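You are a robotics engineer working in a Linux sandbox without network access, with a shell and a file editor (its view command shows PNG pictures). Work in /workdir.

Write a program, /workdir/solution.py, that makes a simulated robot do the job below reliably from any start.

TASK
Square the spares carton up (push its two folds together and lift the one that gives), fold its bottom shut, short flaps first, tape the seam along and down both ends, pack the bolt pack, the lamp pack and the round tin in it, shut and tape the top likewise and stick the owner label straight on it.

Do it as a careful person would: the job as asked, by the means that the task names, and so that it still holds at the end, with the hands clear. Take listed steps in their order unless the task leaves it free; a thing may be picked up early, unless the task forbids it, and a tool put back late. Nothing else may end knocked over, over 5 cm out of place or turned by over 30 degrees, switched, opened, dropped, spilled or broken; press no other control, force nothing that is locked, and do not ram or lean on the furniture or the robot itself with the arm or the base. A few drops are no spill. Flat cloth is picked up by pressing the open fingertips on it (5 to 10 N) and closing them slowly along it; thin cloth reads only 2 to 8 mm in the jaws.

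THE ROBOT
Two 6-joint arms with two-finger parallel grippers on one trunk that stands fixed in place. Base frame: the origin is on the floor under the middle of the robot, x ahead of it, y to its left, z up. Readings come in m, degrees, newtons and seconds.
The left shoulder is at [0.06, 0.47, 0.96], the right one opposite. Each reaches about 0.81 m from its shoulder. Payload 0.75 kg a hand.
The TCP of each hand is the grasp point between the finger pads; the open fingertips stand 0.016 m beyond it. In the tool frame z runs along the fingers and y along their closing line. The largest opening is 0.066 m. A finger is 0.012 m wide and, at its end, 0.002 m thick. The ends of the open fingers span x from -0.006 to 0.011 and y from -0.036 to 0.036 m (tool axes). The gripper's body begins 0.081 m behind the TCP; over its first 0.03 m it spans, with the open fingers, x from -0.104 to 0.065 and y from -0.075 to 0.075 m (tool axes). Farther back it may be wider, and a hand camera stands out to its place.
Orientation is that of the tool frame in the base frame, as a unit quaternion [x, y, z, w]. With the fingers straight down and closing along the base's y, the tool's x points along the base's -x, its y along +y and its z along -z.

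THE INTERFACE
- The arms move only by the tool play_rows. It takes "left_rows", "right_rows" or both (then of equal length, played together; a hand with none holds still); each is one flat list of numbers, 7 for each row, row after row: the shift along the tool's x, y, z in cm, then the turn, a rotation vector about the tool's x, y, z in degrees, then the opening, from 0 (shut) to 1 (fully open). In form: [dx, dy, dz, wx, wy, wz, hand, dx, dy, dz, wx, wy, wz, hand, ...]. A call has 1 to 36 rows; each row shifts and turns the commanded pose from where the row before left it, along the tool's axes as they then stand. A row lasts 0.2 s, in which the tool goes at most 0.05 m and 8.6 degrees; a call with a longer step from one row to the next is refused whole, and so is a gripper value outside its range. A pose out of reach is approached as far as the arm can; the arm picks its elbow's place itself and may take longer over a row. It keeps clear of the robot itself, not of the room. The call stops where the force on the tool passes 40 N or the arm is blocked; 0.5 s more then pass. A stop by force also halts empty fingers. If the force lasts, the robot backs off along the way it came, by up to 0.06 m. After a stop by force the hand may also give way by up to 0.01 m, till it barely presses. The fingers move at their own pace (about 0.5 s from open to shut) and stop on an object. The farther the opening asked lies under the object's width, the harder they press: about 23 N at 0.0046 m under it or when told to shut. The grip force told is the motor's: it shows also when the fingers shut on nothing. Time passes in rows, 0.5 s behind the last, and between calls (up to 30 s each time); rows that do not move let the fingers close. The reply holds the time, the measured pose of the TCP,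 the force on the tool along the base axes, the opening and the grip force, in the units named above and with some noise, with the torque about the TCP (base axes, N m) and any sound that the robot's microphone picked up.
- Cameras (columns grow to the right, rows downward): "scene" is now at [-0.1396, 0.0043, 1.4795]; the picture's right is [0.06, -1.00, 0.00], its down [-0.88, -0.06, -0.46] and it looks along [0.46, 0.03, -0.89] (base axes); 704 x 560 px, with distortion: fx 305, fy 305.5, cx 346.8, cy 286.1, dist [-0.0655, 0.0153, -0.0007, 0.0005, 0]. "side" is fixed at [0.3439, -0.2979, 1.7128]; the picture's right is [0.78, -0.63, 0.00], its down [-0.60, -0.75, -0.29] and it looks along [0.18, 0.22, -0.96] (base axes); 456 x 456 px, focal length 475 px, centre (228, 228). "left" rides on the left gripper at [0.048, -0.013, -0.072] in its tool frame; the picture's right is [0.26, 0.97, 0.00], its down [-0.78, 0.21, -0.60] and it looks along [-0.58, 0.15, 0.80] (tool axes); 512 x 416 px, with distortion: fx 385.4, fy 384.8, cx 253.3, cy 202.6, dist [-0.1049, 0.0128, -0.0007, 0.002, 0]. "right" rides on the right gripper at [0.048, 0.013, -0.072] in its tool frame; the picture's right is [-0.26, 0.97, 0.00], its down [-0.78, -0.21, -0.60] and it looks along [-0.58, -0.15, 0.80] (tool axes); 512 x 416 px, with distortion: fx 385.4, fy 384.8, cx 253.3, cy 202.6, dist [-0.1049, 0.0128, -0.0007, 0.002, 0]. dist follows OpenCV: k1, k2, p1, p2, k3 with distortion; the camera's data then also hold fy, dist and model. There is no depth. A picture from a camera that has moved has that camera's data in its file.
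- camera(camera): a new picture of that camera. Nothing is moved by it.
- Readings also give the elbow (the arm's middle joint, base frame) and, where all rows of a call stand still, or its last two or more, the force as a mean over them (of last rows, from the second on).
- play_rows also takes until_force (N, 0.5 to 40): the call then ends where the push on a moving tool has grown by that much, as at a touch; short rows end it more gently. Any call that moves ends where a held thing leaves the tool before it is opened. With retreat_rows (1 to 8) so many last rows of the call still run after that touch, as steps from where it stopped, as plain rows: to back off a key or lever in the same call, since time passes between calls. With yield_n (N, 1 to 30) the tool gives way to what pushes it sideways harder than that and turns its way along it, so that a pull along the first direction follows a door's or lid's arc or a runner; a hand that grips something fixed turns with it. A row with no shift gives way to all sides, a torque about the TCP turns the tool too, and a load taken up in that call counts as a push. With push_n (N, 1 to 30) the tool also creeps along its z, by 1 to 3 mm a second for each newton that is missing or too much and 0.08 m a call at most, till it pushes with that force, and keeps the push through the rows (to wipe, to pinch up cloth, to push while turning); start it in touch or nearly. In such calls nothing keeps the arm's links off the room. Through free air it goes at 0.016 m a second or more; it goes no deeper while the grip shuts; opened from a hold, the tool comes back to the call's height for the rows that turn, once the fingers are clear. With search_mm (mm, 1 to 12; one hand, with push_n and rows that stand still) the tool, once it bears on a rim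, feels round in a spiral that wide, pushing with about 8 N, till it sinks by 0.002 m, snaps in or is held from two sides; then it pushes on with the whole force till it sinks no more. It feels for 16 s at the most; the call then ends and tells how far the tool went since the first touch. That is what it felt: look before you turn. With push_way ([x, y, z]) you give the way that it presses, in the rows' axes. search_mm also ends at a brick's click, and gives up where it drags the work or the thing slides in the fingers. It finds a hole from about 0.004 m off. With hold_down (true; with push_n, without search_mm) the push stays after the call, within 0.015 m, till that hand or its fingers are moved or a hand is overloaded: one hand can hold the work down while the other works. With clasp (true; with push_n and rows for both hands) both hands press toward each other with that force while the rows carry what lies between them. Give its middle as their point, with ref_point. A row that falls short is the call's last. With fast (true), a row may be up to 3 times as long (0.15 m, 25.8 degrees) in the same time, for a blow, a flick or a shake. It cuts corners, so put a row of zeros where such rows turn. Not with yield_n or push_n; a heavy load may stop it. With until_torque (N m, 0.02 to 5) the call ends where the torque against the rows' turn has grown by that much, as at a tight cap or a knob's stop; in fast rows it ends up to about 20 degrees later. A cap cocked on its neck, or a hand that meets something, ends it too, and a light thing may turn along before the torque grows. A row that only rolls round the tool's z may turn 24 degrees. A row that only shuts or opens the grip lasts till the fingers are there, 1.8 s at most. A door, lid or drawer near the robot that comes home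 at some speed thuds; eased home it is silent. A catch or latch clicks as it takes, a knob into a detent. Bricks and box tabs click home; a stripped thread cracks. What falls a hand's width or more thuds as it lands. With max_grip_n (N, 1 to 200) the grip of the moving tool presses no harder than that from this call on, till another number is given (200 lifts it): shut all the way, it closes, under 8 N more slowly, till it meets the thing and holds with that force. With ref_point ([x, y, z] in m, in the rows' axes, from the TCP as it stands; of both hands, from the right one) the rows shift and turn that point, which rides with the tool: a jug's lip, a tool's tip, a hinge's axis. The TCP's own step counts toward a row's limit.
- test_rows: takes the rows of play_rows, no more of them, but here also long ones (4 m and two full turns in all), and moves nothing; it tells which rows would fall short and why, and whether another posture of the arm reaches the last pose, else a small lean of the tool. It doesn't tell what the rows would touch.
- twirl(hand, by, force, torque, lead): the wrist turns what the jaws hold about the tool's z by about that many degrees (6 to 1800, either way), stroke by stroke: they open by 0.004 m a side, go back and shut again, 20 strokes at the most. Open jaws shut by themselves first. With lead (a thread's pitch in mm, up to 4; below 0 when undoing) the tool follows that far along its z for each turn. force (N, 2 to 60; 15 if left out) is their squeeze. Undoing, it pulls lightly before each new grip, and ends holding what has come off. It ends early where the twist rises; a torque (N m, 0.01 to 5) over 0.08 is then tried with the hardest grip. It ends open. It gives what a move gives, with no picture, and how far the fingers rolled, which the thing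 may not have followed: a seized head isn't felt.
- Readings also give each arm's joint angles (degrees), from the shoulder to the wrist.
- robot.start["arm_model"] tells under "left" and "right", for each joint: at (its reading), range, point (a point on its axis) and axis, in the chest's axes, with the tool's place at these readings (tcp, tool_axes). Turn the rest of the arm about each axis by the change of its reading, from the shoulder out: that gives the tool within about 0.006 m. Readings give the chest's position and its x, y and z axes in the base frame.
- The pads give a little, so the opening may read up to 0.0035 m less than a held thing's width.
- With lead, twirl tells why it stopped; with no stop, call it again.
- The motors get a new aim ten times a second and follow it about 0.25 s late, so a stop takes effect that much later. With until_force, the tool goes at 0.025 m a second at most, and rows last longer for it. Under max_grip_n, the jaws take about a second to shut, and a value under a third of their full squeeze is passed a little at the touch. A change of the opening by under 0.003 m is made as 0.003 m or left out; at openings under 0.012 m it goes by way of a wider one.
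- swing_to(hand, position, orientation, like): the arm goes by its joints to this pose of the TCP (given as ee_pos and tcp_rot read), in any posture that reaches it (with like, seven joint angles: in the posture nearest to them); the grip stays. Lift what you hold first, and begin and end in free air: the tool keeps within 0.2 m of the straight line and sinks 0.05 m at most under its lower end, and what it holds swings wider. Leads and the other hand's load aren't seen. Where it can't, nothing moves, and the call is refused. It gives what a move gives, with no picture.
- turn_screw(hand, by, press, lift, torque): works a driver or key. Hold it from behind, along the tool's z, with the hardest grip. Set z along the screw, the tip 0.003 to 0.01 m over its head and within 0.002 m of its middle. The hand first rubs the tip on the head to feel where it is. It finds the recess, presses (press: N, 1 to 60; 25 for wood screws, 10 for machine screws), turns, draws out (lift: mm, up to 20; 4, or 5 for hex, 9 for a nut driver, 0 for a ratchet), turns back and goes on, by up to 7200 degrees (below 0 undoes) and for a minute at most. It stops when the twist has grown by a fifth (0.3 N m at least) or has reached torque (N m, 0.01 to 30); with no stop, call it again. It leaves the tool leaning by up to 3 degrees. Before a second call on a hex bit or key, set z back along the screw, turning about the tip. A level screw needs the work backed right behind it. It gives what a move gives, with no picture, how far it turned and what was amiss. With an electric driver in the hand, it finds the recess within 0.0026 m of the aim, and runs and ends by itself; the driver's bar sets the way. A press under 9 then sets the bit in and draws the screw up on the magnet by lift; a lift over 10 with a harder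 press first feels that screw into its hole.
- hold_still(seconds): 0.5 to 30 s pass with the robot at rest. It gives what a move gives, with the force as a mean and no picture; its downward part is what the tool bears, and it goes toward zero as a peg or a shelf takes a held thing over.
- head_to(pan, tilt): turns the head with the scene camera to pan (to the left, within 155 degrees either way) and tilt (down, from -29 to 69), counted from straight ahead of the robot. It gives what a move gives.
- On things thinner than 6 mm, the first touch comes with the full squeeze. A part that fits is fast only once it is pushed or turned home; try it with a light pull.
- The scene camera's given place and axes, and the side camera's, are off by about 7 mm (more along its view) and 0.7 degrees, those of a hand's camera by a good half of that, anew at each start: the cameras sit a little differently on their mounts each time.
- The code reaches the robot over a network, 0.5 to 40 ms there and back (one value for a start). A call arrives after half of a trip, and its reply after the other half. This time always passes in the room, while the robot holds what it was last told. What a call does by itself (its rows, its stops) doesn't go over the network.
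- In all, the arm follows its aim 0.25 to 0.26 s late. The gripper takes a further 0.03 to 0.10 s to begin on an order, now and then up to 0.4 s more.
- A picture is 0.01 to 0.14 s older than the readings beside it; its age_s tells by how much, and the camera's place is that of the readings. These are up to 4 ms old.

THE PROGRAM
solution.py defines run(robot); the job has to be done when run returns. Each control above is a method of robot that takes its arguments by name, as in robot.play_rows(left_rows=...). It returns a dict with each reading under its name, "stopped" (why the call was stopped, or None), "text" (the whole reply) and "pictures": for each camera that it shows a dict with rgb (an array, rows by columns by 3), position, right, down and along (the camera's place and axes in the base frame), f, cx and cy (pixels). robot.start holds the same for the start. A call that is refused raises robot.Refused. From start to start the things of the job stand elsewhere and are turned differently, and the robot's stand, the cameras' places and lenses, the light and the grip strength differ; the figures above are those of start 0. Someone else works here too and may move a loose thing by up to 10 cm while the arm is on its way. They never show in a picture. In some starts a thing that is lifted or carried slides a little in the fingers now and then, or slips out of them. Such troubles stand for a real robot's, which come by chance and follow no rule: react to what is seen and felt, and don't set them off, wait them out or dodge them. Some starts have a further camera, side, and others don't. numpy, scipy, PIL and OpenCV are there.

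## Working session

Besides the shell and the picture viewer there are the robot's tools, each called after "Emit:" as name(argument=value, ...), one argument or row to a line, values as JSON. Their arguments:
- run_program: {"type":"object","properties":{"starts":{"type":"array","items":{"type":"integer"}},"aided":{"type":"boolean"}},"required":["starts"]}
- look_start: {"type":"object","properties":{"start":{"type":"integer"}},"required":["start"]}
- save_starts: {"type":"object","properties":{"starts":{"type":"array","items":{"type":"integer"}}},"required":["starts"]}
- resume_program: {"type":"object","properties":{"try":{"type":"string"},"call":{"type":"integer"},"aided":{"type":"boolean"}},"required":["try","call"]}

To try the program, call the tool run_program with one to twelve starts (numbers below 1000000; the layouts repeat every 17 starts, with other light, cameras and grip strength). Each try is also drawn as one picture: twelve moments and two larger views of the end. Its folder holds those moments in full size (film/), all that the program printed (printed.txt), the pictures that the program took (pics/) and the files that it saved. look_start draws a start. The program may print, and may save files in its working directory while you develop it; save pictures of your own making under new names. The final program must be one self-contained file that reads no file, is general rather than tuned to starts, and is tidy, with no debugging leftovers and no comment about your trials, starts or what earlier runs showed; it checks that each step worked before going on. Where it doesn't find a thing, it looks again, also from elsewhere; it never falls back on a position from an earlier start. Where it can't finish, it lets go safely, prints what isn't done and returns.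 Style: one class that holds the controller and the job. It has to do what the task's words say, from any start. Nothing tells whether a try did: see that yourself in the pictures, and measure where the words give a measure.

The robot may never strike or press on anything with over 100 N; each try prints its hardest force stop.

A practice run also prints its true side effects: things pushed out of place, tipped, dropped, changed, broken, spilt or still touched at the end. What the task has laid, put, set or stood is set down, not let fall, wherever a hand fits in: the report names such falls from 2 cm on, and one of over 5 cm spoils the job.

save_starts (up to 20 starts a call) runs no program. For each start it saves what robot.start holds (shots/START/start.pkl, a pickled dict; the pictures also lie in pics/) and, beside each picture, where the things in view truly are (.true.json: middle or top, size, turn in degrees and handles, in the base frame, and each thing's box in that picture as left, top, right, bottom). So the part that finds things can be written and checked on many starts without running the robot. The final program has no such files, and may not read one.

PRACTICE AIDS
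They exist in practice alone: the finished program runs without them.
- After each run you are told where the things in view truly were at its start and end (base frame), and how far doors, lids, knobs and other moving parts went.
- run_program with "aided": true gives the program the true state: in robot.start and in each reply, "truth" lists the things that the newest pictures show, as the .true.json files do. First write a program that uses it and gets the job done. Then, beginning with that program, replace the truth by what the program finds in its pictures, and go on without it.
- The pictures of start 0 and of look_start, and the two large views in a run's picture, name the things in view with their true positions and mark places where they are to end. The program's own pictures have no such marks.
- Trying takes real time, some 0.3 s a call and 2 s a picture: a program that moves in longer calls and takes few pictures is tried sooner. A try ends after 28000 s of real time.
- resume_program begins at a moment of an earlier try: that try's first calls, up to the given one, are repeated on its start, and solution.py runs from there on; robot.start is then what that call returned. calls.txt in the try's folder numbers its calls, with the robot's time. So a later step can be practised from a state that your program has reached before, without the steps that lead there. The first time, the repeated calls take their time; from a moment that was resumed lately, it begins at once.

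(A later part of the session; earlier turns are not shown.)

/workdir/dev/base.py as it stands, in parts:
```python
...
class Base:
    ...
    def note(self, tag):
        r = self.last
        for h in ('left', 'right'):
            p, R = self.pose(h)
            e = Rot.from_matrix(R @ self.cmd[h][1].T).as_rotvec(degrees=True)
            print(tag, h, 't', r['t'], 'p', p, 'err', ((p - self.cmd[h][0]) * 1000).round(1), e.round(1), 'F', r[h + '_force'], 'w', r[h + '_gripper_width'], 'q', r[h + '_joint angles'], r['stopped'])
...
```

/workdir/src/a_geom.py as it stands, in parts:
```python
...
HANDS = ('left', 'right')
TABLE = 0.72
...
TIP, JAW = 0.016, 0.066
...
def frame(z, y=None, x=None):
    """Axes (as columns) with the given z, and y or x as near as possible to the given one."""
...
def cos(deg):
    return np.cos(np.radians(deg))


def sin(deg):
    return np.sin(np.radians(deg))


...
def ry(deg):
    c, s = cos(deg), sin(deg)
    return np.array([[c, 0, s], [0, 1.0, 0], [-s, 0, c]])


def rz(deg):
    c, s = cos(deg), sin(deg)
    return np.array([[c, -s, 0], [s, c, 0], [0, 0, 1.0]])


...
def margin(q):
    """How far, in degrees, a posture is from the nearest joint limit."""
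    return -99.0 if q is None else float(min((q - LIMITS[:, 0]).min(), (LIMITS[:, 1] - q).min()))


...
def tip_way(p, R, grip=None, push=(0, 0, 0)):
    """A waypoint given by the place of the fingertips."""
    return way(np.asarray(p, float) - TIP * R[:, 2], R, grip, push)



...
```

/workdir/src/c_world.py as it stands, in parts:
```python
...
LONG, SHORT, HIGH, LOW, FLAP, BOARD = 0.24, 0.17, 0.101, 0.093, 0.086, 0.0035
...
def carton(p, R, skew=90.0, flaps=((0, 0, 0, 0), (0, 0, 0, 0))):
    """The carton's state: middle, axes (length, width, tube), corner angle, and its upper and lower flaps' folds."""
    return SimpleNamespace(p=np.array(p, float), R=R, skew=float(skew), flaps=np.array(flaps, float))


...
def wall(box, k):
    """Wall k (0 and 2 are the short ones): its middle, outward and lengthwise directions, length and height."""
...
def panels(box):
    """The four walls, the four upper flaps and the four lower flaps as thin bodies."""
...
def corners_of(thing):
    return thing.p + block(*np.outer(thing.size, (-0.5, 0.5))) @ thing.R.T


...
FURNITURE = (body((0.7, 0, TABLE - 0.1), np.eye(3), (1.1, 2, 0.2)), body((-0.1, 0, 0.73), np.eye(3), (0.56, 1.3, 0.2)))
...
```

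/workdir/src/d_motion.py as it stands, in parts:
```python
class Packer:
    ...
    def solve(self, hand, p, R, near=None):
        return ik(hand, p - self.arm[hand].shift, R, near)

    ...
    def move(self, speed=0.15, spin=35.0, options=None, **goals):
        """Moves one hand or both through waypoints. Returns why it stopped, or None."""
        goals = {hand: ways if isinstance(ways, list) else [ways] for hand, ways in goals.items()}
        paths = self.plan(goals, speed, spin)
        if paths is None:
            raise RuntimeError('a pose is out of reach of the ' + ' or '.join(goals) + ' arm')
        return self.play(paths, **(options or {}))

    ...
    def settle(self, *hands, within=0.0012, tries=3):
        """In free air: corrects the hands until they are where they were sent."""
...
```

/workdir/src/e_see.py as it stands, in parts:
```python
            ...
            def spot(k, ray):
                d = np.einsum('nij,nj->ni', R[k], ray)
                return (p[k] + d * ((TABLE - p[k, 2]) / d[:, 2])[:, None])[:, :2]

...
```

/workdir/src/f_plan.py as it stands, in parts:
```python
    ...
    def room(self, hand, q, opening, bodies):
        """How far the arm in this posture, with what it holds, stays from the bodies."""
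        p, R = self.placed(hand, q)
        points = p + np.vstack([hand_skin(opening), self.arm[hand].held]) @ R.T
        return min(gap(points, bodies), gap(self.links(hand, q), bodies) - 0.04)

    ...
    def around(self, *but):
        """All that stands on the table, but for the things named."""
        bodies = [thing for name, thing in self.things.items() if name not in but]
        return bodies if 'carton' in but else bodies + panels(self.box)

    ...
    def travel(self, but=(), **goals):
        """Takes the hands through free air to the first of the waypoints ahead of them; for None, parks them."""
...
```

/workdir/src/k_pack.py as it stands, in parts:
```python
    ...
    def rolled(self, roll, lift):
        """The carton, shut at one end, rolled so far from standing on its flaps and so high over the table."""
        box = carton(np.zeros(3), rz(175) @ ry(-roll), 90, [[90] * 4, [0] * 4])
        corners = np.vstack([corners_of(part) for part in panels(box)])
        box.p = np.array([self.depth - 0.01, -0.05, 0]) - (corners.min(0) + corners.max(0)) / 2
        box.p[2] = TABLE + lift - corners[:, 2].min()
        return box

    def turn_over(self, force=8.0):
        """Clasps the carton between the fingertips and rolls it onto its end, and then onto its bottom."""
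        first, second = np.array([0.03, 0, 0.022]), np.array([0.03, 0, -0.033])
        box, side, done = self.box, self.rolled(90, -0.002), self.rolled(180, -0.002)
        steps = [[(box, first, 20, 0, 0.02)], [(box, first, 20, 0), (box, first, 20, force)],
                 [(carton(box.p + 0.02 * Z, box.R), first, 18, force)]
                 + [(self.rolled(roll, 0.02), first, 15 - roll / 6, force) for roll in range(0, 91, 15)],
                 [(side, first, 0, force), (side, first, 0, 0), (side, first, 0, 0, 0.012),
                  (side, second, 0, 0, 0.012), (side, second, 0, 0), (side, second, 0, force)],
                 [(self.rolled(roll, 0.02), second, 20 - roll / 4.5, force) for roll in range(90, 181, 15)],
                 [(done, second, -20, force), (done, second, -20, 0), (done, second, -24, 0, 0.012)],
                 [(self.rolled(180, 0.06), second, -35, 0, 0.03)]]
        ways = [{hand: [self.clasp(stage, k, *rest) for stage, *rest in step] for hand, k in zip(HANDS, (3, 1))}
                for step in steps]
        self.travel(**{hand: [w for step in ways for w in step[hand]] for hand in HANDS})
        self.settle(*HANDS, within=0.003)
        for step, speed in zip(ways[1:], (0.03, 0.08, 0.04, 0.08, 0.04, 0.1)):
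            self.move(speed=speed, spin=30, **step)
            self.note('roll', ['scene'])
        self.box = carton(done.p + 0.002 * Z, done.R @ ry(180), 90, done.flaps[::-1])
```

```bash
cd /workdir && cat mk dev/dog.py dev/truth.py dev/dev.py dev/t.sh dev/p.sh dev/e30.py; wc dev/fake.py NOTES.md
```

```text
#!/bin/bash
cd /workdir; cat dev/dog.py src/[a-y]*.py dev/truth.py dev/dev.py "$@" > solution.py; python3 -m py_compile solution.py; grep -n "^ *while " solution.py; true
import faulthandler as _fh, sys as _sys, signal as _sig
_LIMIT = 600
_fh.dump_traceback_later(_LIMIT + 60, exit=True, file=_sys.__stderr__)
def _late(*a):
    raise TimeoutError('watchdog')
_sig.signal(_sig.SIGALRM, _late); _sig.alarm(_LIMIT)

def true_box(T):
    names = ('left', 'back', 'right', 'front')
    flaps = [[T.get(f'{n} {e} flap', {}).get('now', 0) for n in names] for e in ('top', 'bottom')]
    def pairs(skew):
        P = panels(carton(np.zeros(3), np.eye(3), skew, flaps)); A = []; B = []
        for k, n in enumerate(names):
            t = T.get('' if n == 'front' else n + ' wall')
            if t: A.append(P[k].p); B.append(t['centre'])
            for j, e in enumerate(('top', 'bottom')):
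                t, f = T.get(f'{n} {e} flap'), P[4 + 4 * j + k]
                if t: A += [f.p, f.p - f.R[:, 1] * FLAP / 2]; B += [t['centre'], t['pivot']]
        return np.array(A), np.array(B)
    sk = [180 - t['now'] if n == 'back wall' else t['now'] for n, t in T.items() if n.endswith(' wall')]
    best = None
    for skew in sk[:1] or range(2, 179):
        A, B = pairs(skew)
        if len(A) < 4: return None
        u, _, vt = np.linalg.svd((B - B.mean(0)).T @ (A - A.mean(0)))
        R = u @ np.diag([1, 1, np.linalg.det(u @ vt)]) @ vt; p = B.mean(0) - R @ A.mean(0)
        e = np.abs(A @ R.T + p - B).max()
        if best is None or e < best[0]: best = (e, carton(p, R, skew, flaps))
    c = best[1]; c.err = best[0]
    if c.R[2, 2] < -0.7:
        c.R = c.R @ rx(180); c.skew = 180 - c.skew; c.flaps = c.flaps[::-1][:, [0, 3, 2, 1]]
    if c.R[2, 2] > 0.7 and c.R[:, 0] @ (Y - 0.8 * X) < 0:
        c.R = c.R @ rz(180); c.flaps = c.flaps[:, [2, 3, 0, 1]]
    return c
def show(c):
    return f"C{(c.p*1000).round().astype(int)} h{heading(c.R[:,0]):.0f} r{np.degrees(np.arcsin(c.R[2,0])):.0f} t{np.degrees(np.arccos(min(1,c.R[2,2]))):.0f} s{c.skew:.0f}"
def true_things(T):
    out = {}
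    for n, k in (('bolt pack', 'bolt pack'), ('lamp pack', 'lamp pack'), ('round tin', 'round tin'), ('label feeder', 'feeder'), ('owner label', 'label'), ('red tape gun', 'gun')):
        if n in T: out[k] = body(T[n]['centre'], rz(T[n]['yaw']), T[n]['size'])
    return out
def seed(b, s):
    import glob, json
    T = {}
    for f in glob.glob(f'/workdir/shots/{s}/pics/*.true.json'):
        for t in json.load(open(f))['things']: T[t['name'].replace('spares carton', '').strip()] = t
    T.update(b.T())
    b.box, b.things = true_box(T), true_things(T)
    b.things['leaflet'] = body((b.box.p[0] + 0.32, 0, 0.85), np.eye(3), (0.12, 0.44, 0.27))

import pickle, time, traceback
np.set_printoptions(precision=4, suppress=True, linewidth=200)
DOWN = frame(-Z, Y)
class Spy:
    def __init__(self, robot, n=0):
        self.r, self.n, self.start, self.Refused = robot, n, robot.start, robot.Refused
        self.truth = robot.start.get('truth', [])
    def __getattr__(self, name):
        f = getattr(self.r, name)
        def g(**k):
            r = f(**k)
            self.n += 1
            self.truth = r.get('truth', self.truth)
            extra = [l for l in r['text'].split('\n') if l and not l.startswith(('t:', 'left_', 'right_', 'left joints', 'right joints', 'chest', 'head', 'taken', 'stops so far'))]
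            if extra: print(f'   #{self.n}', ' / '.join(extra).replace(' (the readings are from after the stop); the commanded pose is now the measured one', '')[:200])
            return r
        return g

class Dev(Packer):
    def __init__(self, robot, resume=None, call=0):
        Packer.__init__(self, Spy(robot, call))
        self.states = {}
        if resume:
            import glob
            S = pickle.load(open(glob.glob(f'/workdir/runs/{resume}*/states.pkl')[0], 'rb'))
            k = max(n for n in S if n <= call)
            self.__dict__.update(pickle.loads(S[k]))
            self.states = {n: v for n, v in S.items() if n <= k}
            for a in self.arm.values(): a.__dict__.setdefault('held', np.zeros((0, 3))); a.__dict__.setdefault('nose', np.zeros(3))
    def keep(self):
        self.states[self.robot.n] = pickle.dumps({k: v for k, v in self.__dict__.items() if k not in ('robot', 'reply', 'states') and not k.startswith('_')})
    def play(self, paths, **o):
        r = Packer.play(self, paths, **o)
        self.keep()
        return r
    def move(self, speed=0.15, spin=35.0, options=None, **goals):
        try:
            return Packer.move(self, speed, spin, options, **goals)
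        except RuntimeError:
            for h, g in goals.items():
                print('   from', h, self.arm[h].q.round())
                for w in (g if isinstance(g, list) else [g])[:14]:
                    q = self.solve(h, w.p, w.R); print('   ', w.p, None if q is None else q.round())
            raise
    def look(self, camera):
        v = Packer.look(self, camera)
        v.truth, v.n = self.T(), self.robot.n
        v.tools = {h: self.pose(h) for h in HANDS}
        self._views = getattr(self, '_views', []) + [v]
        return v
    def T(self):
        return {t['name'].replace('spares carton', '').strip(): t for t in self.robot.truth}
    def see(self, tag, cams=(), hands=HANDS):
        for c in cams: self.robot.camera(camera=c) if c == 'side' else self.look(c)
        T = self.T()
        s = f"#{self.robot.n} {tag}"
        for h in hands:
            p, R = self.pose(h)
            s += f" {h[0].upper()}{(p*1000).round().astype(int)}e{((p-self.aim(h)[0])*1000).round().astype(int)}F{np.round(self.force(h)).astype(int)}w{self.width(h)*1000:.0f}"
        c = true_box(T)
        if c: s += ' | ' + show(c)
        s += ' ' + ' '.join(''.join(w[0] for w in n.split()[:2]) + f"{t['now']:.0f}" for n, t in sorted(T.items()) if 'flap' in n and abs(t['now']) > 1.5)
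        print(' '.join(s.split()).replace('[ ', '['), flush=True)
        self.keep()
        return T

def run(robot):
    b = Dev(robot, *RESUME)
    try:
        main(b)
    except Exception:
        print(''.join(traceback.format_exc().splitlines(True)[-12:]))
    pickle.dump(b.states, open('states.pkl', 'wb'))
    b.keep(); pickle.dump(b.states, open('states.pkl', 'wb'))
    pickle.dump(getattr(b, '_views', []), open('views.pkl', 'wb'))
    if QUIET: print('\n' * 3000)
RESUME = ()
QUIET = False
def peek(b, hand, eye, target, tag='v'):
    best = None
    for a in range(0, 360, 20):
        w = looking(hand, np.array(eye, float), target, rz(a) @ X + 0.01 * Z)
        q = b.solve(hand, w.p, w.R)
        if margin(q) > 3:
            low = min(p[:, 2].min() for p in b.arm_parts(hand, q, JAW))
            s = min(low, 0.80) - 0.0001 * np.abs(q - b.arm[hand].q).sum()
            if low > 0.785 and (best is None or s > best[0]): best = (s, q)
    if best is None: print('no view', eye); return
    b.swing(**{hand: (best[1], None)}); b.see(tag, [hand], hands=[hand])
def _note(self, tag, cams=()): print(tag) if cams is None else self.see(tag, cams)
Dev.note = _note
FAKE = False
def sync(b, tag='sync'):
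    T = b.see(tag, ['scene', 'side'] if 'side' in b.robot.start['pictures'] or SIDECAM else ['scene'], [])
    if not FAKE and true_box(T):
        b.box = true_box(T)
        if b.box.R[2, 2] > 0.99: b.box.R = rz(heading(b.box.R[:, 0]))
SIDECAM = True
def _follow(self, hand, ways):
    r = Packer.follow(self, hand, ways)
    if r is None and VERBOSE:
        print('  no:', ' | '.join(f"{np.linalg.norm(w.p - HAND * w.R[:, 2] - SHOULDER[hand]):.3f}" + ('' if self.solve(hand, w.p, w.R) is None else str(self.solve(hand, w.p, w.R)[[1, 3, 4, 5]].round().astype(int).tolist())) for w in ways[:3] + ways[-2:]))
    return r
Dev.follow = _follow
VERBOSE = False
def true_grip(b):
    t = b.T().get('red tape gun')
    if not t: return b.gun_grip
    p, R = b.pose('right')
    c, h = (np.array(t['centre']) - p) @ R, (np.array(t['handles'][0]) - p) @ R
    x = unit((c - h) * [1, 0, 1]); G = np.column_stack([x, -Y, np.cross(x, -Y)])
    return way(-c @ G, G.T)
def gun(b, tag, cams=()):
    b.see(tag, cams)
    t = b.T().get('red tape gun')
    if not t: return
    p, R = b.pose('right'); G = R @ b.gun_grip.R.T
    c, h = np.array(t['centre']), np.array(t['handles'][0])
    u, v = G @ unit([0.0943, 0.017, 0]), unit(c - h)
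    w = np.degrees(np.arcsin(np.cross(u, v))); G2 = turned(w) @ G
    r = (c + G2 @ ROLLER - b.box.p) @ b.box.R - (HIGH / 2 + BOARD / 2) * Z
    print('    roller', (r * 1000).round().astype(int).tolist(), 'grip', ((p - c) @ G2 * 1000).round().astype(int).tolist(), 'pitch,twist', (w @ G)[1:].round(1).tolist(),
          'lean', round(np.degrees(np.arctan2(-G2[:, 0] @ b.box.R[:, 0], -G2[2, 0]))), 'M', (np.array(b.reply['right_moment']) @ G).round(2).tolist(), 'w', b.width('right'), b.reply.get('right_grasp_force'))
def _note(self, tag, cams=()):
    if cams is None: print(tag)
    elif self.arm['right'].load[0] == GUN_MASS: gun(self, tag, cams)
    else: self.see(tag, cams)
Dev.note = _note
def _gih(self):
    gun(self, 'in hand', ['right']); self.carry_gun(true_grip(self))
if not hasattr(Packer, 'see_gun_in_hand'): Dev.see_gun_in_hand = _gih
#!/bin/bash
# compact print of a run's log
cd /workdir; grep -v '^$' $(ls -d runs/$1*|head -1)/printed.txt | python3 -c "
import sys,re
last={}
for l in sys.stdin:
    l=l.rstrip()
    for k,p in (('L',r' L\[.*?\]w\d+'),('R',r' R\[.*?\]w\d+'),('C',r' \| C.*')):
        m=re.search(p,l)
        if m:
            key=re.sub(r'F\[.*?\]','',m[0]); v=[int(x) for x in re.findall(r'-?\d+',key)]
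            if k in last and len(v)==len(last[k]) and max(abs(a-b) for a,b in zip(v,last[k]))<=1: l=l.replace(m[0],'')
            else: last[k]=v
    print(l.replace(' []','')[:220])"
#!/bin/bash
# p.sh run cols scale  cam,index[:crop] ...   (index from the end, 1 = last)
cd /workdir; rm -f v/a.png; d=$(ls -d runs/$1*|head -1)/pics; c=$2; s=$3; shift 3; F=()
for a in "$@"; do k=${a%%:*}; cr=${a#$k}; F+=("$(ls $d/*_${k%%,*}.png | tail -${k##*,} | head -1)$cr"); done
python3 dev/m.py v/a.png $c $s "${F[@]}"
RESUME = ('053_start1', 142)
def main(b):
    b.box = carton([0.450, -0.040, 0.856], rz(156), 90, b.box.flaps)
    b.turn_over()
    sync(b)
    b.turn_carton(90)
    b.let_go(*HANDS)
    b.travel(left=None, right=None)
    sync(b)
QUIET = True
  48  352 2974 dev/fake.py
  38 1146 6661 NOTES.md
  86 1498 9635 total
```

```bash
cd /workdir && grep -v '^$' runs/058_start1/printed.txt | cut -c1-200; cat dev/fake.py
```

```text
#180 0 L[477 82 883]e[1 -1 2]F[8 -3 -6]w66 R[457 -176 879]e[-1 0 -2]F[3 2 -6]w66 | C[467 -47 856] h176 r0 t0 s90 bb90 fb90 lb96 rb90
#183 up 10 | C[470 -44 868] h177 r0 t2 s90 bb90 fb90 lb96 rb90
#187 up 5 | C[469 -43 868] h177 r-0 t0 s90 bb90 fb90 lb96 rb90
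#191 up 0 | C[469 -43 868] h177 r-0 t0 s90 bb90 fb90 lb96 rb90
#195 up -5 | C[468 -43 868] h177 r-0 t1 s90 bb90 fb90 lb96 rb90
#199 up -10 | C[468 -43 867] h177 r-0 t0 s90 bb90 fb90 lb96 rb90
#203 up -15 | C[468 -43 868] h177 r-0 t1 s90 bb90 fb90 lb96 rb90
#207 up -20 | C[467 -44 856] h177 r0 t0 s90 bb90 fb90 lb96 rb90
#211 up -30 | C[467 -44 856] h177 r0 t0 s90 bb90 fb90 lb96 rb90
import sys, os, pickle, glob
os.makedirs('/tmp/fake', exist_ok=True); os.chdir('/tmp/fake')
exec(compile(open('/workdir/solution.py').read(), 'solution.py', 'exec'))
import linecache; linecache.cache['solution.py'] = (0, None, open('/workdir/solution.py').readlines(), 'solution.py')
class Fake:
    class Refused(Exception): pass
    def __init__(s):
        S = pickle.load(open(glob.glob(f'/workdir/runs/{RESUME[0]}*/states.pkl')[0], 'rb'))
        st = pickle.loads(S[max(n for n in S if n <= RESUME[1])])
        s.pics = pickle.load(open('/workdir/shots/0/start.pkl', 'rb'))['pictures']
        s.c = {h: list(st['arm'][h].command) + [st['arm'][h].grip, st['arm'][h].q] for h in HANDS}; s.t = 0
        s.start = s.reply()
    def reply(s):
        r = dict(stopped=None, text='', pictures=s.pics, t=s.t)
        for h, c in s.c.items():
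            q = ik(h, c[0], c[1], c[3])
            if q is not None: c[3] = q
            r.update({h + '_ee_pos': c[0], h + '_tcp_rot': Rotation.from_matrix(c[1]).as_quat(), h + '_gripper_width': max(c[2], 0.003), h + '_force': np.zeros(3), h + '_moment': np.zeros(3), h + '_joint angles': np.insert(c[3], 2, 0)})
        return r
    def play_rows(s, **k):
        for h, c in s.c.items():
            rows = np.reshape(k.get(h + '_rows', []), (-1, 7))
            for r in rows:
                c[:3] = c[0] + c[1] @ r[:3] / 100, c[1] @ turned(r[3:6]), r[6] * JAW
        s.t += 0.7 + 0.2 * max(len(k.get(h + '_rows', [])) for h in HANDS) / 7
        return s.reply()
    def camera(s, **k): return s.reply()
    head_to = hold_still = camera
if len(sys.argv) < 2: Dev.see = lambda self, tag, *a, **k: print(self.robot.n, tag, end=', ') or {}
LEAST = []; PALM = {}
_play = Dev.play
def _p(self, paths, **o):
    keep = {h: (self.arm[h].q, self.arm[h].grip) for h in HANDS}; m = 1
    for k in range(max(map(len, paths.values()))):
        for h, path in paths.items(): self.arm[h].q, self.arm[h].grip = path[min(k, len(path) - 1)][:2]
        m = min(m, self.room('left', self.arm['left'].q, self.arm['left'].grip, self.other_arm('left')), self.room('right', self.arm['right'].q, self.arm['right'].grip, self.other_arm('right')))
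        for h in paths:
            p, R = self.placed(h, self.arm[h].q)
            for i, part in enumerate(panels(self.box) + list(FURNITURE) + list(self.things.values()) if self.box else []):
                g = min(gap(p + PALM_SKIN @ R.T, [part]), gap(self.links(h, self.arm[h].q), [part]) - 0.04)
                if g < 0.006: PALM[self.robot.n, h[0], i] = min(PALM.get((self.robot.n, h[0], i), 99), round(float(g) * 1000))
    for h in HANDS: self.arm[h].q, self.arm[h].grip = keep[h]
    if m < 0.015: LEAST.append((self.robot.n, round(float(m), 3)))
    return _play(self, paths, **o)
Dev.play = _p
FAKE = True; QUIET = False
f = Fake(); t = time.time(); run(f); print('\nrobot time', round(f.t), 'cpu', round(time.time() - t))
print('least room between the arms', LEAST, 'palm', PALM)
```

```bash
cd /workdir
python3 - <<'EOF'
import re
s=open('src/k_pack.py').read()
s=s.replace("""[[(box, first, 20, 0, 0.02)], [(box, first, 20, 0), (box, first, 20, force)],
                 [(carton(box.p + 0.02 * Z, box.R), first, 18, force)]
                 + [(self.rolled(roll, 0.02), first, 15 - roll / 6, force) for roll in range(0, 91, 15)],""",
"""[[(box, first, 12, 0, 0.02)], [(box, first, 7, 0), (box, first, 7, force)],
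                 [(carton(box.p + 0.02 * Z, box.R), first, 6, force)]
                 + [(self.rolled(roll, 0.02), first, 6 - roll / 15, force) for roll in range(0, 91, 15)],""")
s=s.replace("second, 20 - roll / 4.5, force)","second, 12 - roll / 7.5, force)")
s=s.replace("[(done, second, -20, force), (done, second, -20, 0), (done, second, -24, 0, 0.012)]","[(done, second, -12, force), (done, second, -12, 0), (done, second, -20, 0, 0.012)]")
open('src/k_pack.py','w').write(s)
EOF
./mk dev/e30.py && timeout 200 python3 dev/fake.py
```

```text
  File "solution.py", line 1381, in run
    main(b)
    ~~~~^^^
  File "solution.py", line 1446, in main
    b.turn_over()
    ~~~~~~~~~~~^^
  File "solution.py", line 1262, in turn_over
    self.travel(**{hand: [w for step in ways for w in step[hand]] for hand in HANDS})
    ~~~~~~~~~~~^^^^^^^^^^^^^^^^^^^^^^^^^^^^^^^^^^^^^^^^^^^^^^^^^^^^^^^^^^^^^^^^^^^^^^
  File "solution.py", line 845, in travel
    raise RuntimeError(f'a pose is out of reach of the {hand} arm')
RuntimeError: a pose is out of reach of the right arm


robot time 0 cpu 0
least room between the arms [] palm {}
```

```bash
cd /workdir && cat > dev/e32.py <<'EOF'
RESUME = ('053_start1', 142)
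def main(b):
    b.box = carton([0.450, -0.040, 0.856], rz(156), 90, b.box.flaps)
    def tr(**ways):
        for h, W in ways.items():
            q = None
            for w in W:
                q = b.solve(h, w.p, w.R, q)
                print(h, (w.p*1000).round(), None if q is None else q.round(), round(margin(q)), None if q is None else round(b.room(h, q, JAW, [*FURNITURE, *b.around('carton')]), 3))
        raise SystemExit
    b.travel = tr
    print(b.depth)
    b.turn_over()
EOF
./mk dev/e32.py && timeout 200 python3 dev/fake.py
```

```text
0.45
left [474.  87. 881.] [23. 55. 67. 79. 85. 58.] 14 0.004
left [465.  69. 880.] [24. 58. 66. 84. 86. 56.] 11 -0.003
left [465.  69. 880.] [24. 58. 66. 84. 86. 56.] 11 -0.003
left [465.  68. 900.] [24. 56. 67. 85. 86. 58.] 13 0.013
left [419.  58. 900.] [ 30.  41.  99. 106.  70.  39.] 28 0.015
left [437.  56. 932.] [ 29.  39.  94. 102.  71.  61.] 30 0.041
left [456.  54. 952.] [ 28.  40.  88. 100.  72.  80.] 29 0.06
left [474.  52. 958.] [ 27.  43.  83. 100.  73.  98.] 26 0.06
left [490.  51. 950.] [ 26.  46.  78. 100.  74. 114.] 23 0.06
left [503.  49. 928.] [ 26.  51.  74. 102.  74. 128.] 18 0.06
left [513.  48. 894.] [ 25.  57.  71. 103.  74. 141.] 12 0.058
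left [513.  48. 871.] [ 25.  60.  70. 103.  74. 139.] 9 0.036
left [513.  48. 871.] [ 25.  60.  70. 103.  74. 139.] 9 0.036
left [514.  60. 871.] [ 24.  59.  71. 103.  75. 138.] 10 0.036
left [459.  65. 871.] [ 26.  52.  88. 107.  76. 128.] 17 0.036
left [458.  53. 871.] [ 28.  52.  87. 108.  75. 129.] 17 0.036
left [458.  53. 871.] [ 28.  52.  87. 108.  75. 129.] 17 0.036
left [458.  53. 894.] [ 28.  49.  88. 107.  75. 131.] 20 0.054
left [465.  53. 909.] [ 28.  47.  89. 108.  73. 147.] 22 0.06
left [471.  52. 913.] [ 28.  45.  89. 108.  70. 163.] 9 0.06
left [476.  52. 906.] [ 28.  46.  88. 106.  68. 179.] -7 0.06
left [479.  52. 889.] [  28.   47.   87.  104.   66. -165.] 7 0.06
left [480.  52. 863.] [  28.   50.   84.  101.   65. -150.] 19 0.049
left [479.  52. 829.] [  27.   55.   80.   97.   66. -135.] 14 0.035
left [479.  52. 807.] [  27.   58.   79.   98.   66. -136.] 11 0.013
left [479.  52. 807.] [  27.   58.   79.   98.   66. -136.] 11 0.013
left [480.  63. 809.] [  27.   54.   81.   90.   61. -131.] 15 0.027
left [481.  80. 874.] [  28.   40.   82.   68.   55. -108.] 29 0.06
right [ 371. -143.  881.] [ 33.  25. 136. 143.  63.  11.] 29 0.039
right [ 380. -124.  880.] [ 35.  30. 133. 146.  68.   9.] 26 0.031
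right [ 380. -124.  880.] [ 35.  30. 133. 146.  68.   9.] 26 0.031
right [ 380. -124.  900.] [ 35.  27. 133. 146.  67.  11.] 26 0.049
right [ 401. -152.  900.] [ 20.  31. 121. 110.  73.  26.] 38 0.035
right [ 419. -154.  932.] [ 19.  29. 117. 106.  73.  48.] 40 0.06
right [ 438. -155.  952.] [ 18.  29. 112. 104.  74.  68.] 40 0.06
right [ 456. -157.  958.] [ 17.  30. 108. 103.  76.  85.] 39 0.06
right [ 472. -158.  950.] [ 16.  34. 104. 104.  77. 100.] 35 0.06
right [ 485. -159.  928.] [ 15.  39. 101. 105.  77. 113.] 30 0.06
right [ 495. -160.  894.] [ 15.  44.  99. 106.  78. 125.] 25 0.06
right [ 495. -160.  871.] [ 15.  48.  98. 107.  79. 123.] 21 0.049
right [ 495. -160.  871.] [ 15.  48.  98. 107.  79. 123.] 21 0.049
right [ 494. -172.  871.] [ 14.  47.  99. 106.  80. 122.] 22 0.038
right [ 439. -167.  871.] [ 16.  43. 112. 109.  81. 114.] 26 0.051
right [ 440. -155.  871.] [ 18.  43. 111. 111.  80. 114.] 26 0.053
right [ 440. -155.  871.] [ 18.  43. 111. 111.  80. 114.] 26 0.053
right [ 440. -155.  894.] [ 18.  39. 112. 110.  79. 117.] 30 0.06
right [ 447. -156.  909.] [ 18.  36. 112. 111.  77. 134.] 33 0.06
right [ 453. -156.  913.] [ 18.  35. 113. 112.  74. 150.] 22 0.06
right [ 457. -156.  906.] [ 18.  35. 112. 111.  72. 165.] 7 0.06
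right [ 461. -157.  889.] [  18.   37.  111.  109.   70. -180.] -8 0.06
right [ 461. -157.  863.] [  18.   40.  109.  107.   69. -165.] 7 0.06
right [ 461. -157.  829.] [  17.   45.  105.  104.   69. -151.] 21 0.048
right [ 461. -157.  807.] [  17.   49.  104.  105.   69. -153.] 19 0.03
right [ 461. -157.  807.] [  17.   49.  104.  105.   69. -153.] 19 0.03
right [ 460. -168.  809.] [  17.   44.  106.   99.   62. -148.] 24 0.032
right [ 458. -185.  874.] [  18.   27.  108.   76.   51. -123.] 42 0.06
```

```bash
cd /workdir && cat > src/k_pack.py <<'EOF'

    # ------------------------------------------------ turning over and packing

    def clasp(self, box, k, spot, tilt, force, off=0.0, twist=0.0):
        """The waypoint of an open hand with its fingertips on long wall k and its camera toward the wall's middle."""
        w = wall(box, k)
        toward = -np.sign(spot[2]) * box.R @ ry(twist) @ Z
        R = frame(toward * sin(tilt) - w.out * cos(tilt), x=toward)
        off += BOARD / 2 - min(x * R[:, 0] @ w.out for x in (-0.002, 0.009))
        return tip_way(w.p + box.R @ spot + off * w.out, R, JAW, -force * w.out + 0.06 * force * Z)

    def rolled(self, roll, lift):
        """The carton, shut at one end, rolled so far from standing on its flaps and so high over the table."""
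        box = carton(np.zeros(3), rz(175) @ ry(-roll), 90, [[90] * 4, [0] * 4])
        corners = np.vstack([corners_of(part) for part in panels(box)])
        box.p = np.array([self.depth - 0.01, -0.05, 0]) - (corners.min(0) + corners.max(0)) / 2
        box.p[2] = TABLE + lift - corners[:, 2].min()
        return box

    def turn_over(self, force=8.0):
        """Clasps the carton between the fingertips and rolls it onto its end, and then onto its bottom."""
        first, second = np.array([0.03, 0, 0.01]), np.array([0.03, 0, -0.033])
        box, side, done = self.box, self.rolled(90, -0.002), self.rolled(180, -0.002)
        steps = [[(box, first, 16, 0, 0.02)], [(box, first, 10, 0), (box, first, 10, force)],
                 [(carton(box.p + 0.02 * Z, box.R), first, 10, force)]
                 + [(self.rolled(roll, 0.02), first, 10 - roll / 9, force) for roll in range(0, 91, 15)],
                 [(side, first, 0, force), (side, first, 0, 0), (side, first, 0, 0, 0.015)],
                 [(side, first, 0, 0, 0.015, 90), (side, second, 0, 0, 0.015)],
                 [(side, second, 0, 0), (side, second, 0, force)],
                 [(self.rolled(roll, 0.02), second, roll / 8 - 11.25, force) for roll in range(90, 181, 15)],
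                 [(done, second, 11, force), (done, second, 11, 0), (done, second, 20, 0, 0.012)],
                 [(self.rolled(180, 0.06), second, 35, 0, 0.03)]]
        ways = [{hand: [self.clasp(stage, k, *rest) for stage, *rest in step] for hand, k in zip(HANDS, (3, 1))}
                for step in steps]
        self.travel(**{hand: [w for step in ways for w in step[hand]] for hand in HANDS})
        self.settle(*HANDS, within=0.003)
        for step, speed in zip(ways[1:], (0.03, 0.08, 0.04, 0.1, 0.03, 0.08, 0.04, 0.1)):
            self.move(speed=speed, spin=400 * speed, **step)
            self.note('roll', ['scene'])
        self.box = carton(done.p + 0.002 * Z, done.R @ ry(180), 90, done.flaps[::-1])
EOF
./mk dev/e32.py && timeout 200 python3 dev/fake.py | awk 'NR%2==1';  ./mk dev/e30.py && timeout 200 python3 dev/fake.py
```

```text
0.45
left [465.  68. 869.] [  25.   58.   66.   82.   84. -123.] 11 0.04
left [465.  68. 889.] [  25.   55.   67.   82.   84. -122.] 14 0.055
left [434.  56. 922.] [  29.   39.   94.   99.   69. -118.] 30 0.06
left [466.  53. 950.] [ 27.  43.  84.  98.  73. -82.] 26 0.06
left [492.  50. 925.] [ 26.  50.  77. 102.  74. -54.] 19 0.06
left [501.  49. 871.] [ 26.  58.  74. 104.  75. -44.] 11 0.037
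left [502.  64. 871.] [ 24.  57.  76. 103.  76. -44.] 12 0.036
left [460.  68. 871.] [ 26.  51.  89. 106.  77. 128.] 18 0.034
left [458.  53. 871.] [ 28.  52.  87. 108.  75. 129.] 17 0.036
left [465.  53. 909.] [ 28.  47.  89. 108.  73. 147.] 22 0.06
left [476.  52. 906.] [ 28.  46.  88. 106.  68. 179.] -7 0.06
left [480.  52. 863.] [  27.   51.   84.  101.   66. -150.] 18 0.049
left [479.  52. 806.] [  27.   59.   79.   99.   67. -137.] 10 0.009
left [480.  63. 809.] [  27.   54.   81.   90.   61. -131.] 15 0.027
right [ 372. -141.  870.] [  33.   25.  136.  142.   58. -168.] 4 0.06
right [ 380. -123.  869.] [  35.   30.  132.  146.   65. -170.] 2 0.06
right [ 401. -152.  889.] [  21.   31.  121.  109.   69. -153.] 19 0.06
right [ 432. -154.  942.] [  18.   29.  112.  102.   73. -112.] 40 0.06
right [ 462. -157.  945.] [ 16.  34. 106. 103.  77. -81.] 35 0.06
right [ 483. -159.  894.] [ 16.  43. 102. 107.  78. -57.] 26 0.06
right [ 483. -159.  871.] [ 16.  47. 101. 108.  79. -59.] 22 0.052
right [ 482. -174.  871.] [  14.   46.  102.  106.   80. -150.] 22 0.048
right [ 440. -155.  871.] [ 18.  43. 111. 111.  80. 114.] 26 0.053
right [ 440. -155.  894.] [ 18.  39. 112. 110.  79. 117.] 30 0.06
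right [ 453. -156.  913.] [ 18.  35. 112. 112.  75. 150.] 22 0.06
right [ 461. -157.  889.] [  18.   37.  111.  109.   71. -180.] -8 0.06
right [ 461. -157.  828.] [  17.   45.  105.  104.   69. -151.] 21 0.049
right [ 461. -157.  806.] [  17.   49.  104.  105.   70. -154.] 18 0.026
right [ 458. -185.  874.] [  18.   27.  108.   76.   51. -123.] 42 0.06
147 roll, 148 roll, 149 roll, 150 roll, 151 roll, 152 roll, 153 roll, 154 roll, 154 sync, chose left room 0.0150 cost 0.0015
chose right room 0.0150 cost 0.0000
160 pinched, 164 sync, 
robot time 54 cpu 3
least room between the arms [] palm {}
```

Emit:
resume_program(
  try="053_start1",
  call=142,
  aided=true,
)

```text
start 1: the program ran to its end; ended at 304 s after 28 calls; force stops 0; side effects: none; picture: runs/059_start1/film.png
truly, at the start (base frame, m): spares carton middle [0.445, 0.05, 0.722], turned -90.0 degrees; bolt pack middle [0.424, 0.384, 0.737], turned -80.0 degrees; spares carton inside top [0.4, 0.05, 0.808], turned -90.0 degrees; lamp pack middle [0.333, -0.32, 0.74], turned -93.0 degrees; round tin middle [0.318, 0.305, 0.735], turned -167.0 degrees; owner label middle [0.485, 0.265, 0.795], turned -90.0 degrees; spares carton back bottom flap middle [0.351, -0.12, 0.732], turned to 0.0 degrees (shut 90.0, open 0.0); label feeder middle [0.511, 0.265, 0.757], turned -90.0 degrees; spares carton left bottom flap middle [0.355, 0.085, 0.729], turned to 0.0 degrees (shut 90.0, open 0.0); spares carton left wall middle [0.445, 0.085, 0.729], turned to 2.0 degrees (shut 90.0, open 0.0); spares carton front bottom flap middle [0.351, 0.05, 0.722], turned to 0.0 degrees (shut 90.0, open 0.0); spares carton back wall middle [0.445, -0.12, 0.732], turned to 178.0 degrees (shut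 90.0, open 0.0); spares carton left top flap middle [0.535, 0.085, 0.729], turned to 0.0 degrees (shut 90.0, open 0.0); spares carton front top flap middle [0.539, 0.05, 0.722], turned to 0.0 degrees (shut 90.0, open 0.0); spares carton back top flap middle [0.539, -0.12, 0.732], turned to 0.0 degrees (shut 90.0, open 0.0)
truly, at the end (base frame, m): spares carton middle [0.356, -0.012, 0.772], turned 91.0 degrees; bolt pack middle [0.424, 0.384, 0.737], turned -80.0 degrees; spares carton inside top [0.442, -0.011, 0.728], turned 91.0 degrees; lamp pack middle [0.333, -0.32, 0.74], turned -93.0 degrees; round tin middle [0.318, 0.305, 0.735], turned -167.0 degrees; owner label middle [0.485, 0.265, 0.795], turned -90.0 degrees; red tape gun middle [0.525, -0.379, 0.749], turned 2.0 degrees; spares carton left top flap middle [0.444, -0.133, 0.862], turned to -1.1 degrees (shut 90.0, open 0.0); label feeder middle [0.511, 0.265, 0.757], turned -90.0 degrees; spares carton right top flap middle [0.441, 0.111, 0.862], turned to 0.8 degrees (shut 90.0, open 0.0)
truly, parts that move: spares carton back bottom flap turns from 90 (shut) to 0 (open) degrees: 0 at the start, 0 to 90.3 on the way, 90.2 at the end; spares carton left bottom flap turns from 90 (shut) to 0 (open) degrees: 0 at the start, 0 to 96.8 on the way, 91.8 at the end; spares carton left wall turns from 90 (shut) to 0 (open) degrees: 2 at the start, 2 to 89.8 on the way, 89.8 at the end; spares carton front bottom flap turns from 90 (shut) to 0 (open) degrees: 0 at the start, 0 to 90.3 on the way, 90.2 at the end; spares carton back wall turns from 90 (shut) to 0 (open) degrees: 178 at the start, 90.2 to 178 on the way, 90.2 at the end; spares carton left top flap turns from 90 (shut) to 0 (open) degrees: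 0 at the start, -1.3 to 0 on the way, -1.1 at the end; spares carton front top flap turns from 90 (shut) to 0 (open) degrees: 0 at the start, 0 to 1.4 on the way, 1.4 at the end; spares carton back top flap turns from 90 (shut) to 0 (open) degrees: 0 at the start, -0.8 to 1.5 on the way, -0.8 at the end
```

```bash
cd /workdir && bash dev/t.sh 059
```

```text
#145 roll L[466 69 869]e[0 1 0]F[4 11 1]w66 R[380 -125 869]e[0 -2 0]F[-11 -15 4]w66 | C[452 -37 857] h156 r-0 t0 s90 bb90 fb90 lb97 rb90
#147 roll L[501 50 895]e[0 0 1]F[-8 14 2]w66 R[483 -162 893]e[0 -3 0]F[-8 -12 3]w66 | C[480 -50 864] h-2 r86 t86 s90 bb90 fb90 lb94 rb90
#149 roll L[504 64 874]e[1 0 2]F[10 -4 -7]w66 R[484 -174 873]e[2 0 1]F[7 2 -6]w66 | C[472 -50 844] h-100 r90 t90 s90 bb90 fb90 lb94 rb90
#151 roll L[461 68 872]e[1 0 1]F[8 -3 -6]w66 R[441 -171 873]e[2 -1 2]F[6 2 -6]w66
#153 roll L[459 54 873]e[1 1 1]F[-4 14 4]w66 R[441 -157 873]e[1 -2 2]F[-7 -15 3]w66 | C[474 -49 844] h-79 r90 t90 s90 bb90 fb90 lb94 rb90
#155 roll L[480 52 831]e[1 0 3]F[-9 14 3]w66 R[462 -159 829]e[1 -3 1]F[-8 -12 4]w66 | C[443 -47 804] h175 r-0 t0 s90 bb90 fb90 lb93 rb90
#157 roll L[482 62 812]e[2 -1 3]F[8 -4 -6]w66 R[461 -168 812]e[1 0 3]F[6 2 -7]w66 | C[444 -47 772] h176 r0 t0 s90 bb90 fb90 lb92 rb90
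#159 roll L[482 80 876]e[1 0 2]F[-1 1 -4]w66 R[457 -184 876]e[-1 1 1]F[-1 -2 -4]w66 | C[444 -47 772] h176 r0 t0 s90 bb90 fb90 lb92
#161 sync
chose left room 0.0150 cost 0.0015
chose right room 0.0150 cost 0.0000
#164 pinched L[363 47 891]e[0 1 0]F[-2 4 4]w3 R[512 -139 891]e[0 0 -1]F[10 7 8]w3 | C[445 -43 772] h176 r0 t0 s90 fb90 lb92 rb90
#170 sync | C[443 -11 772] h91 r-0 t0 s90
```

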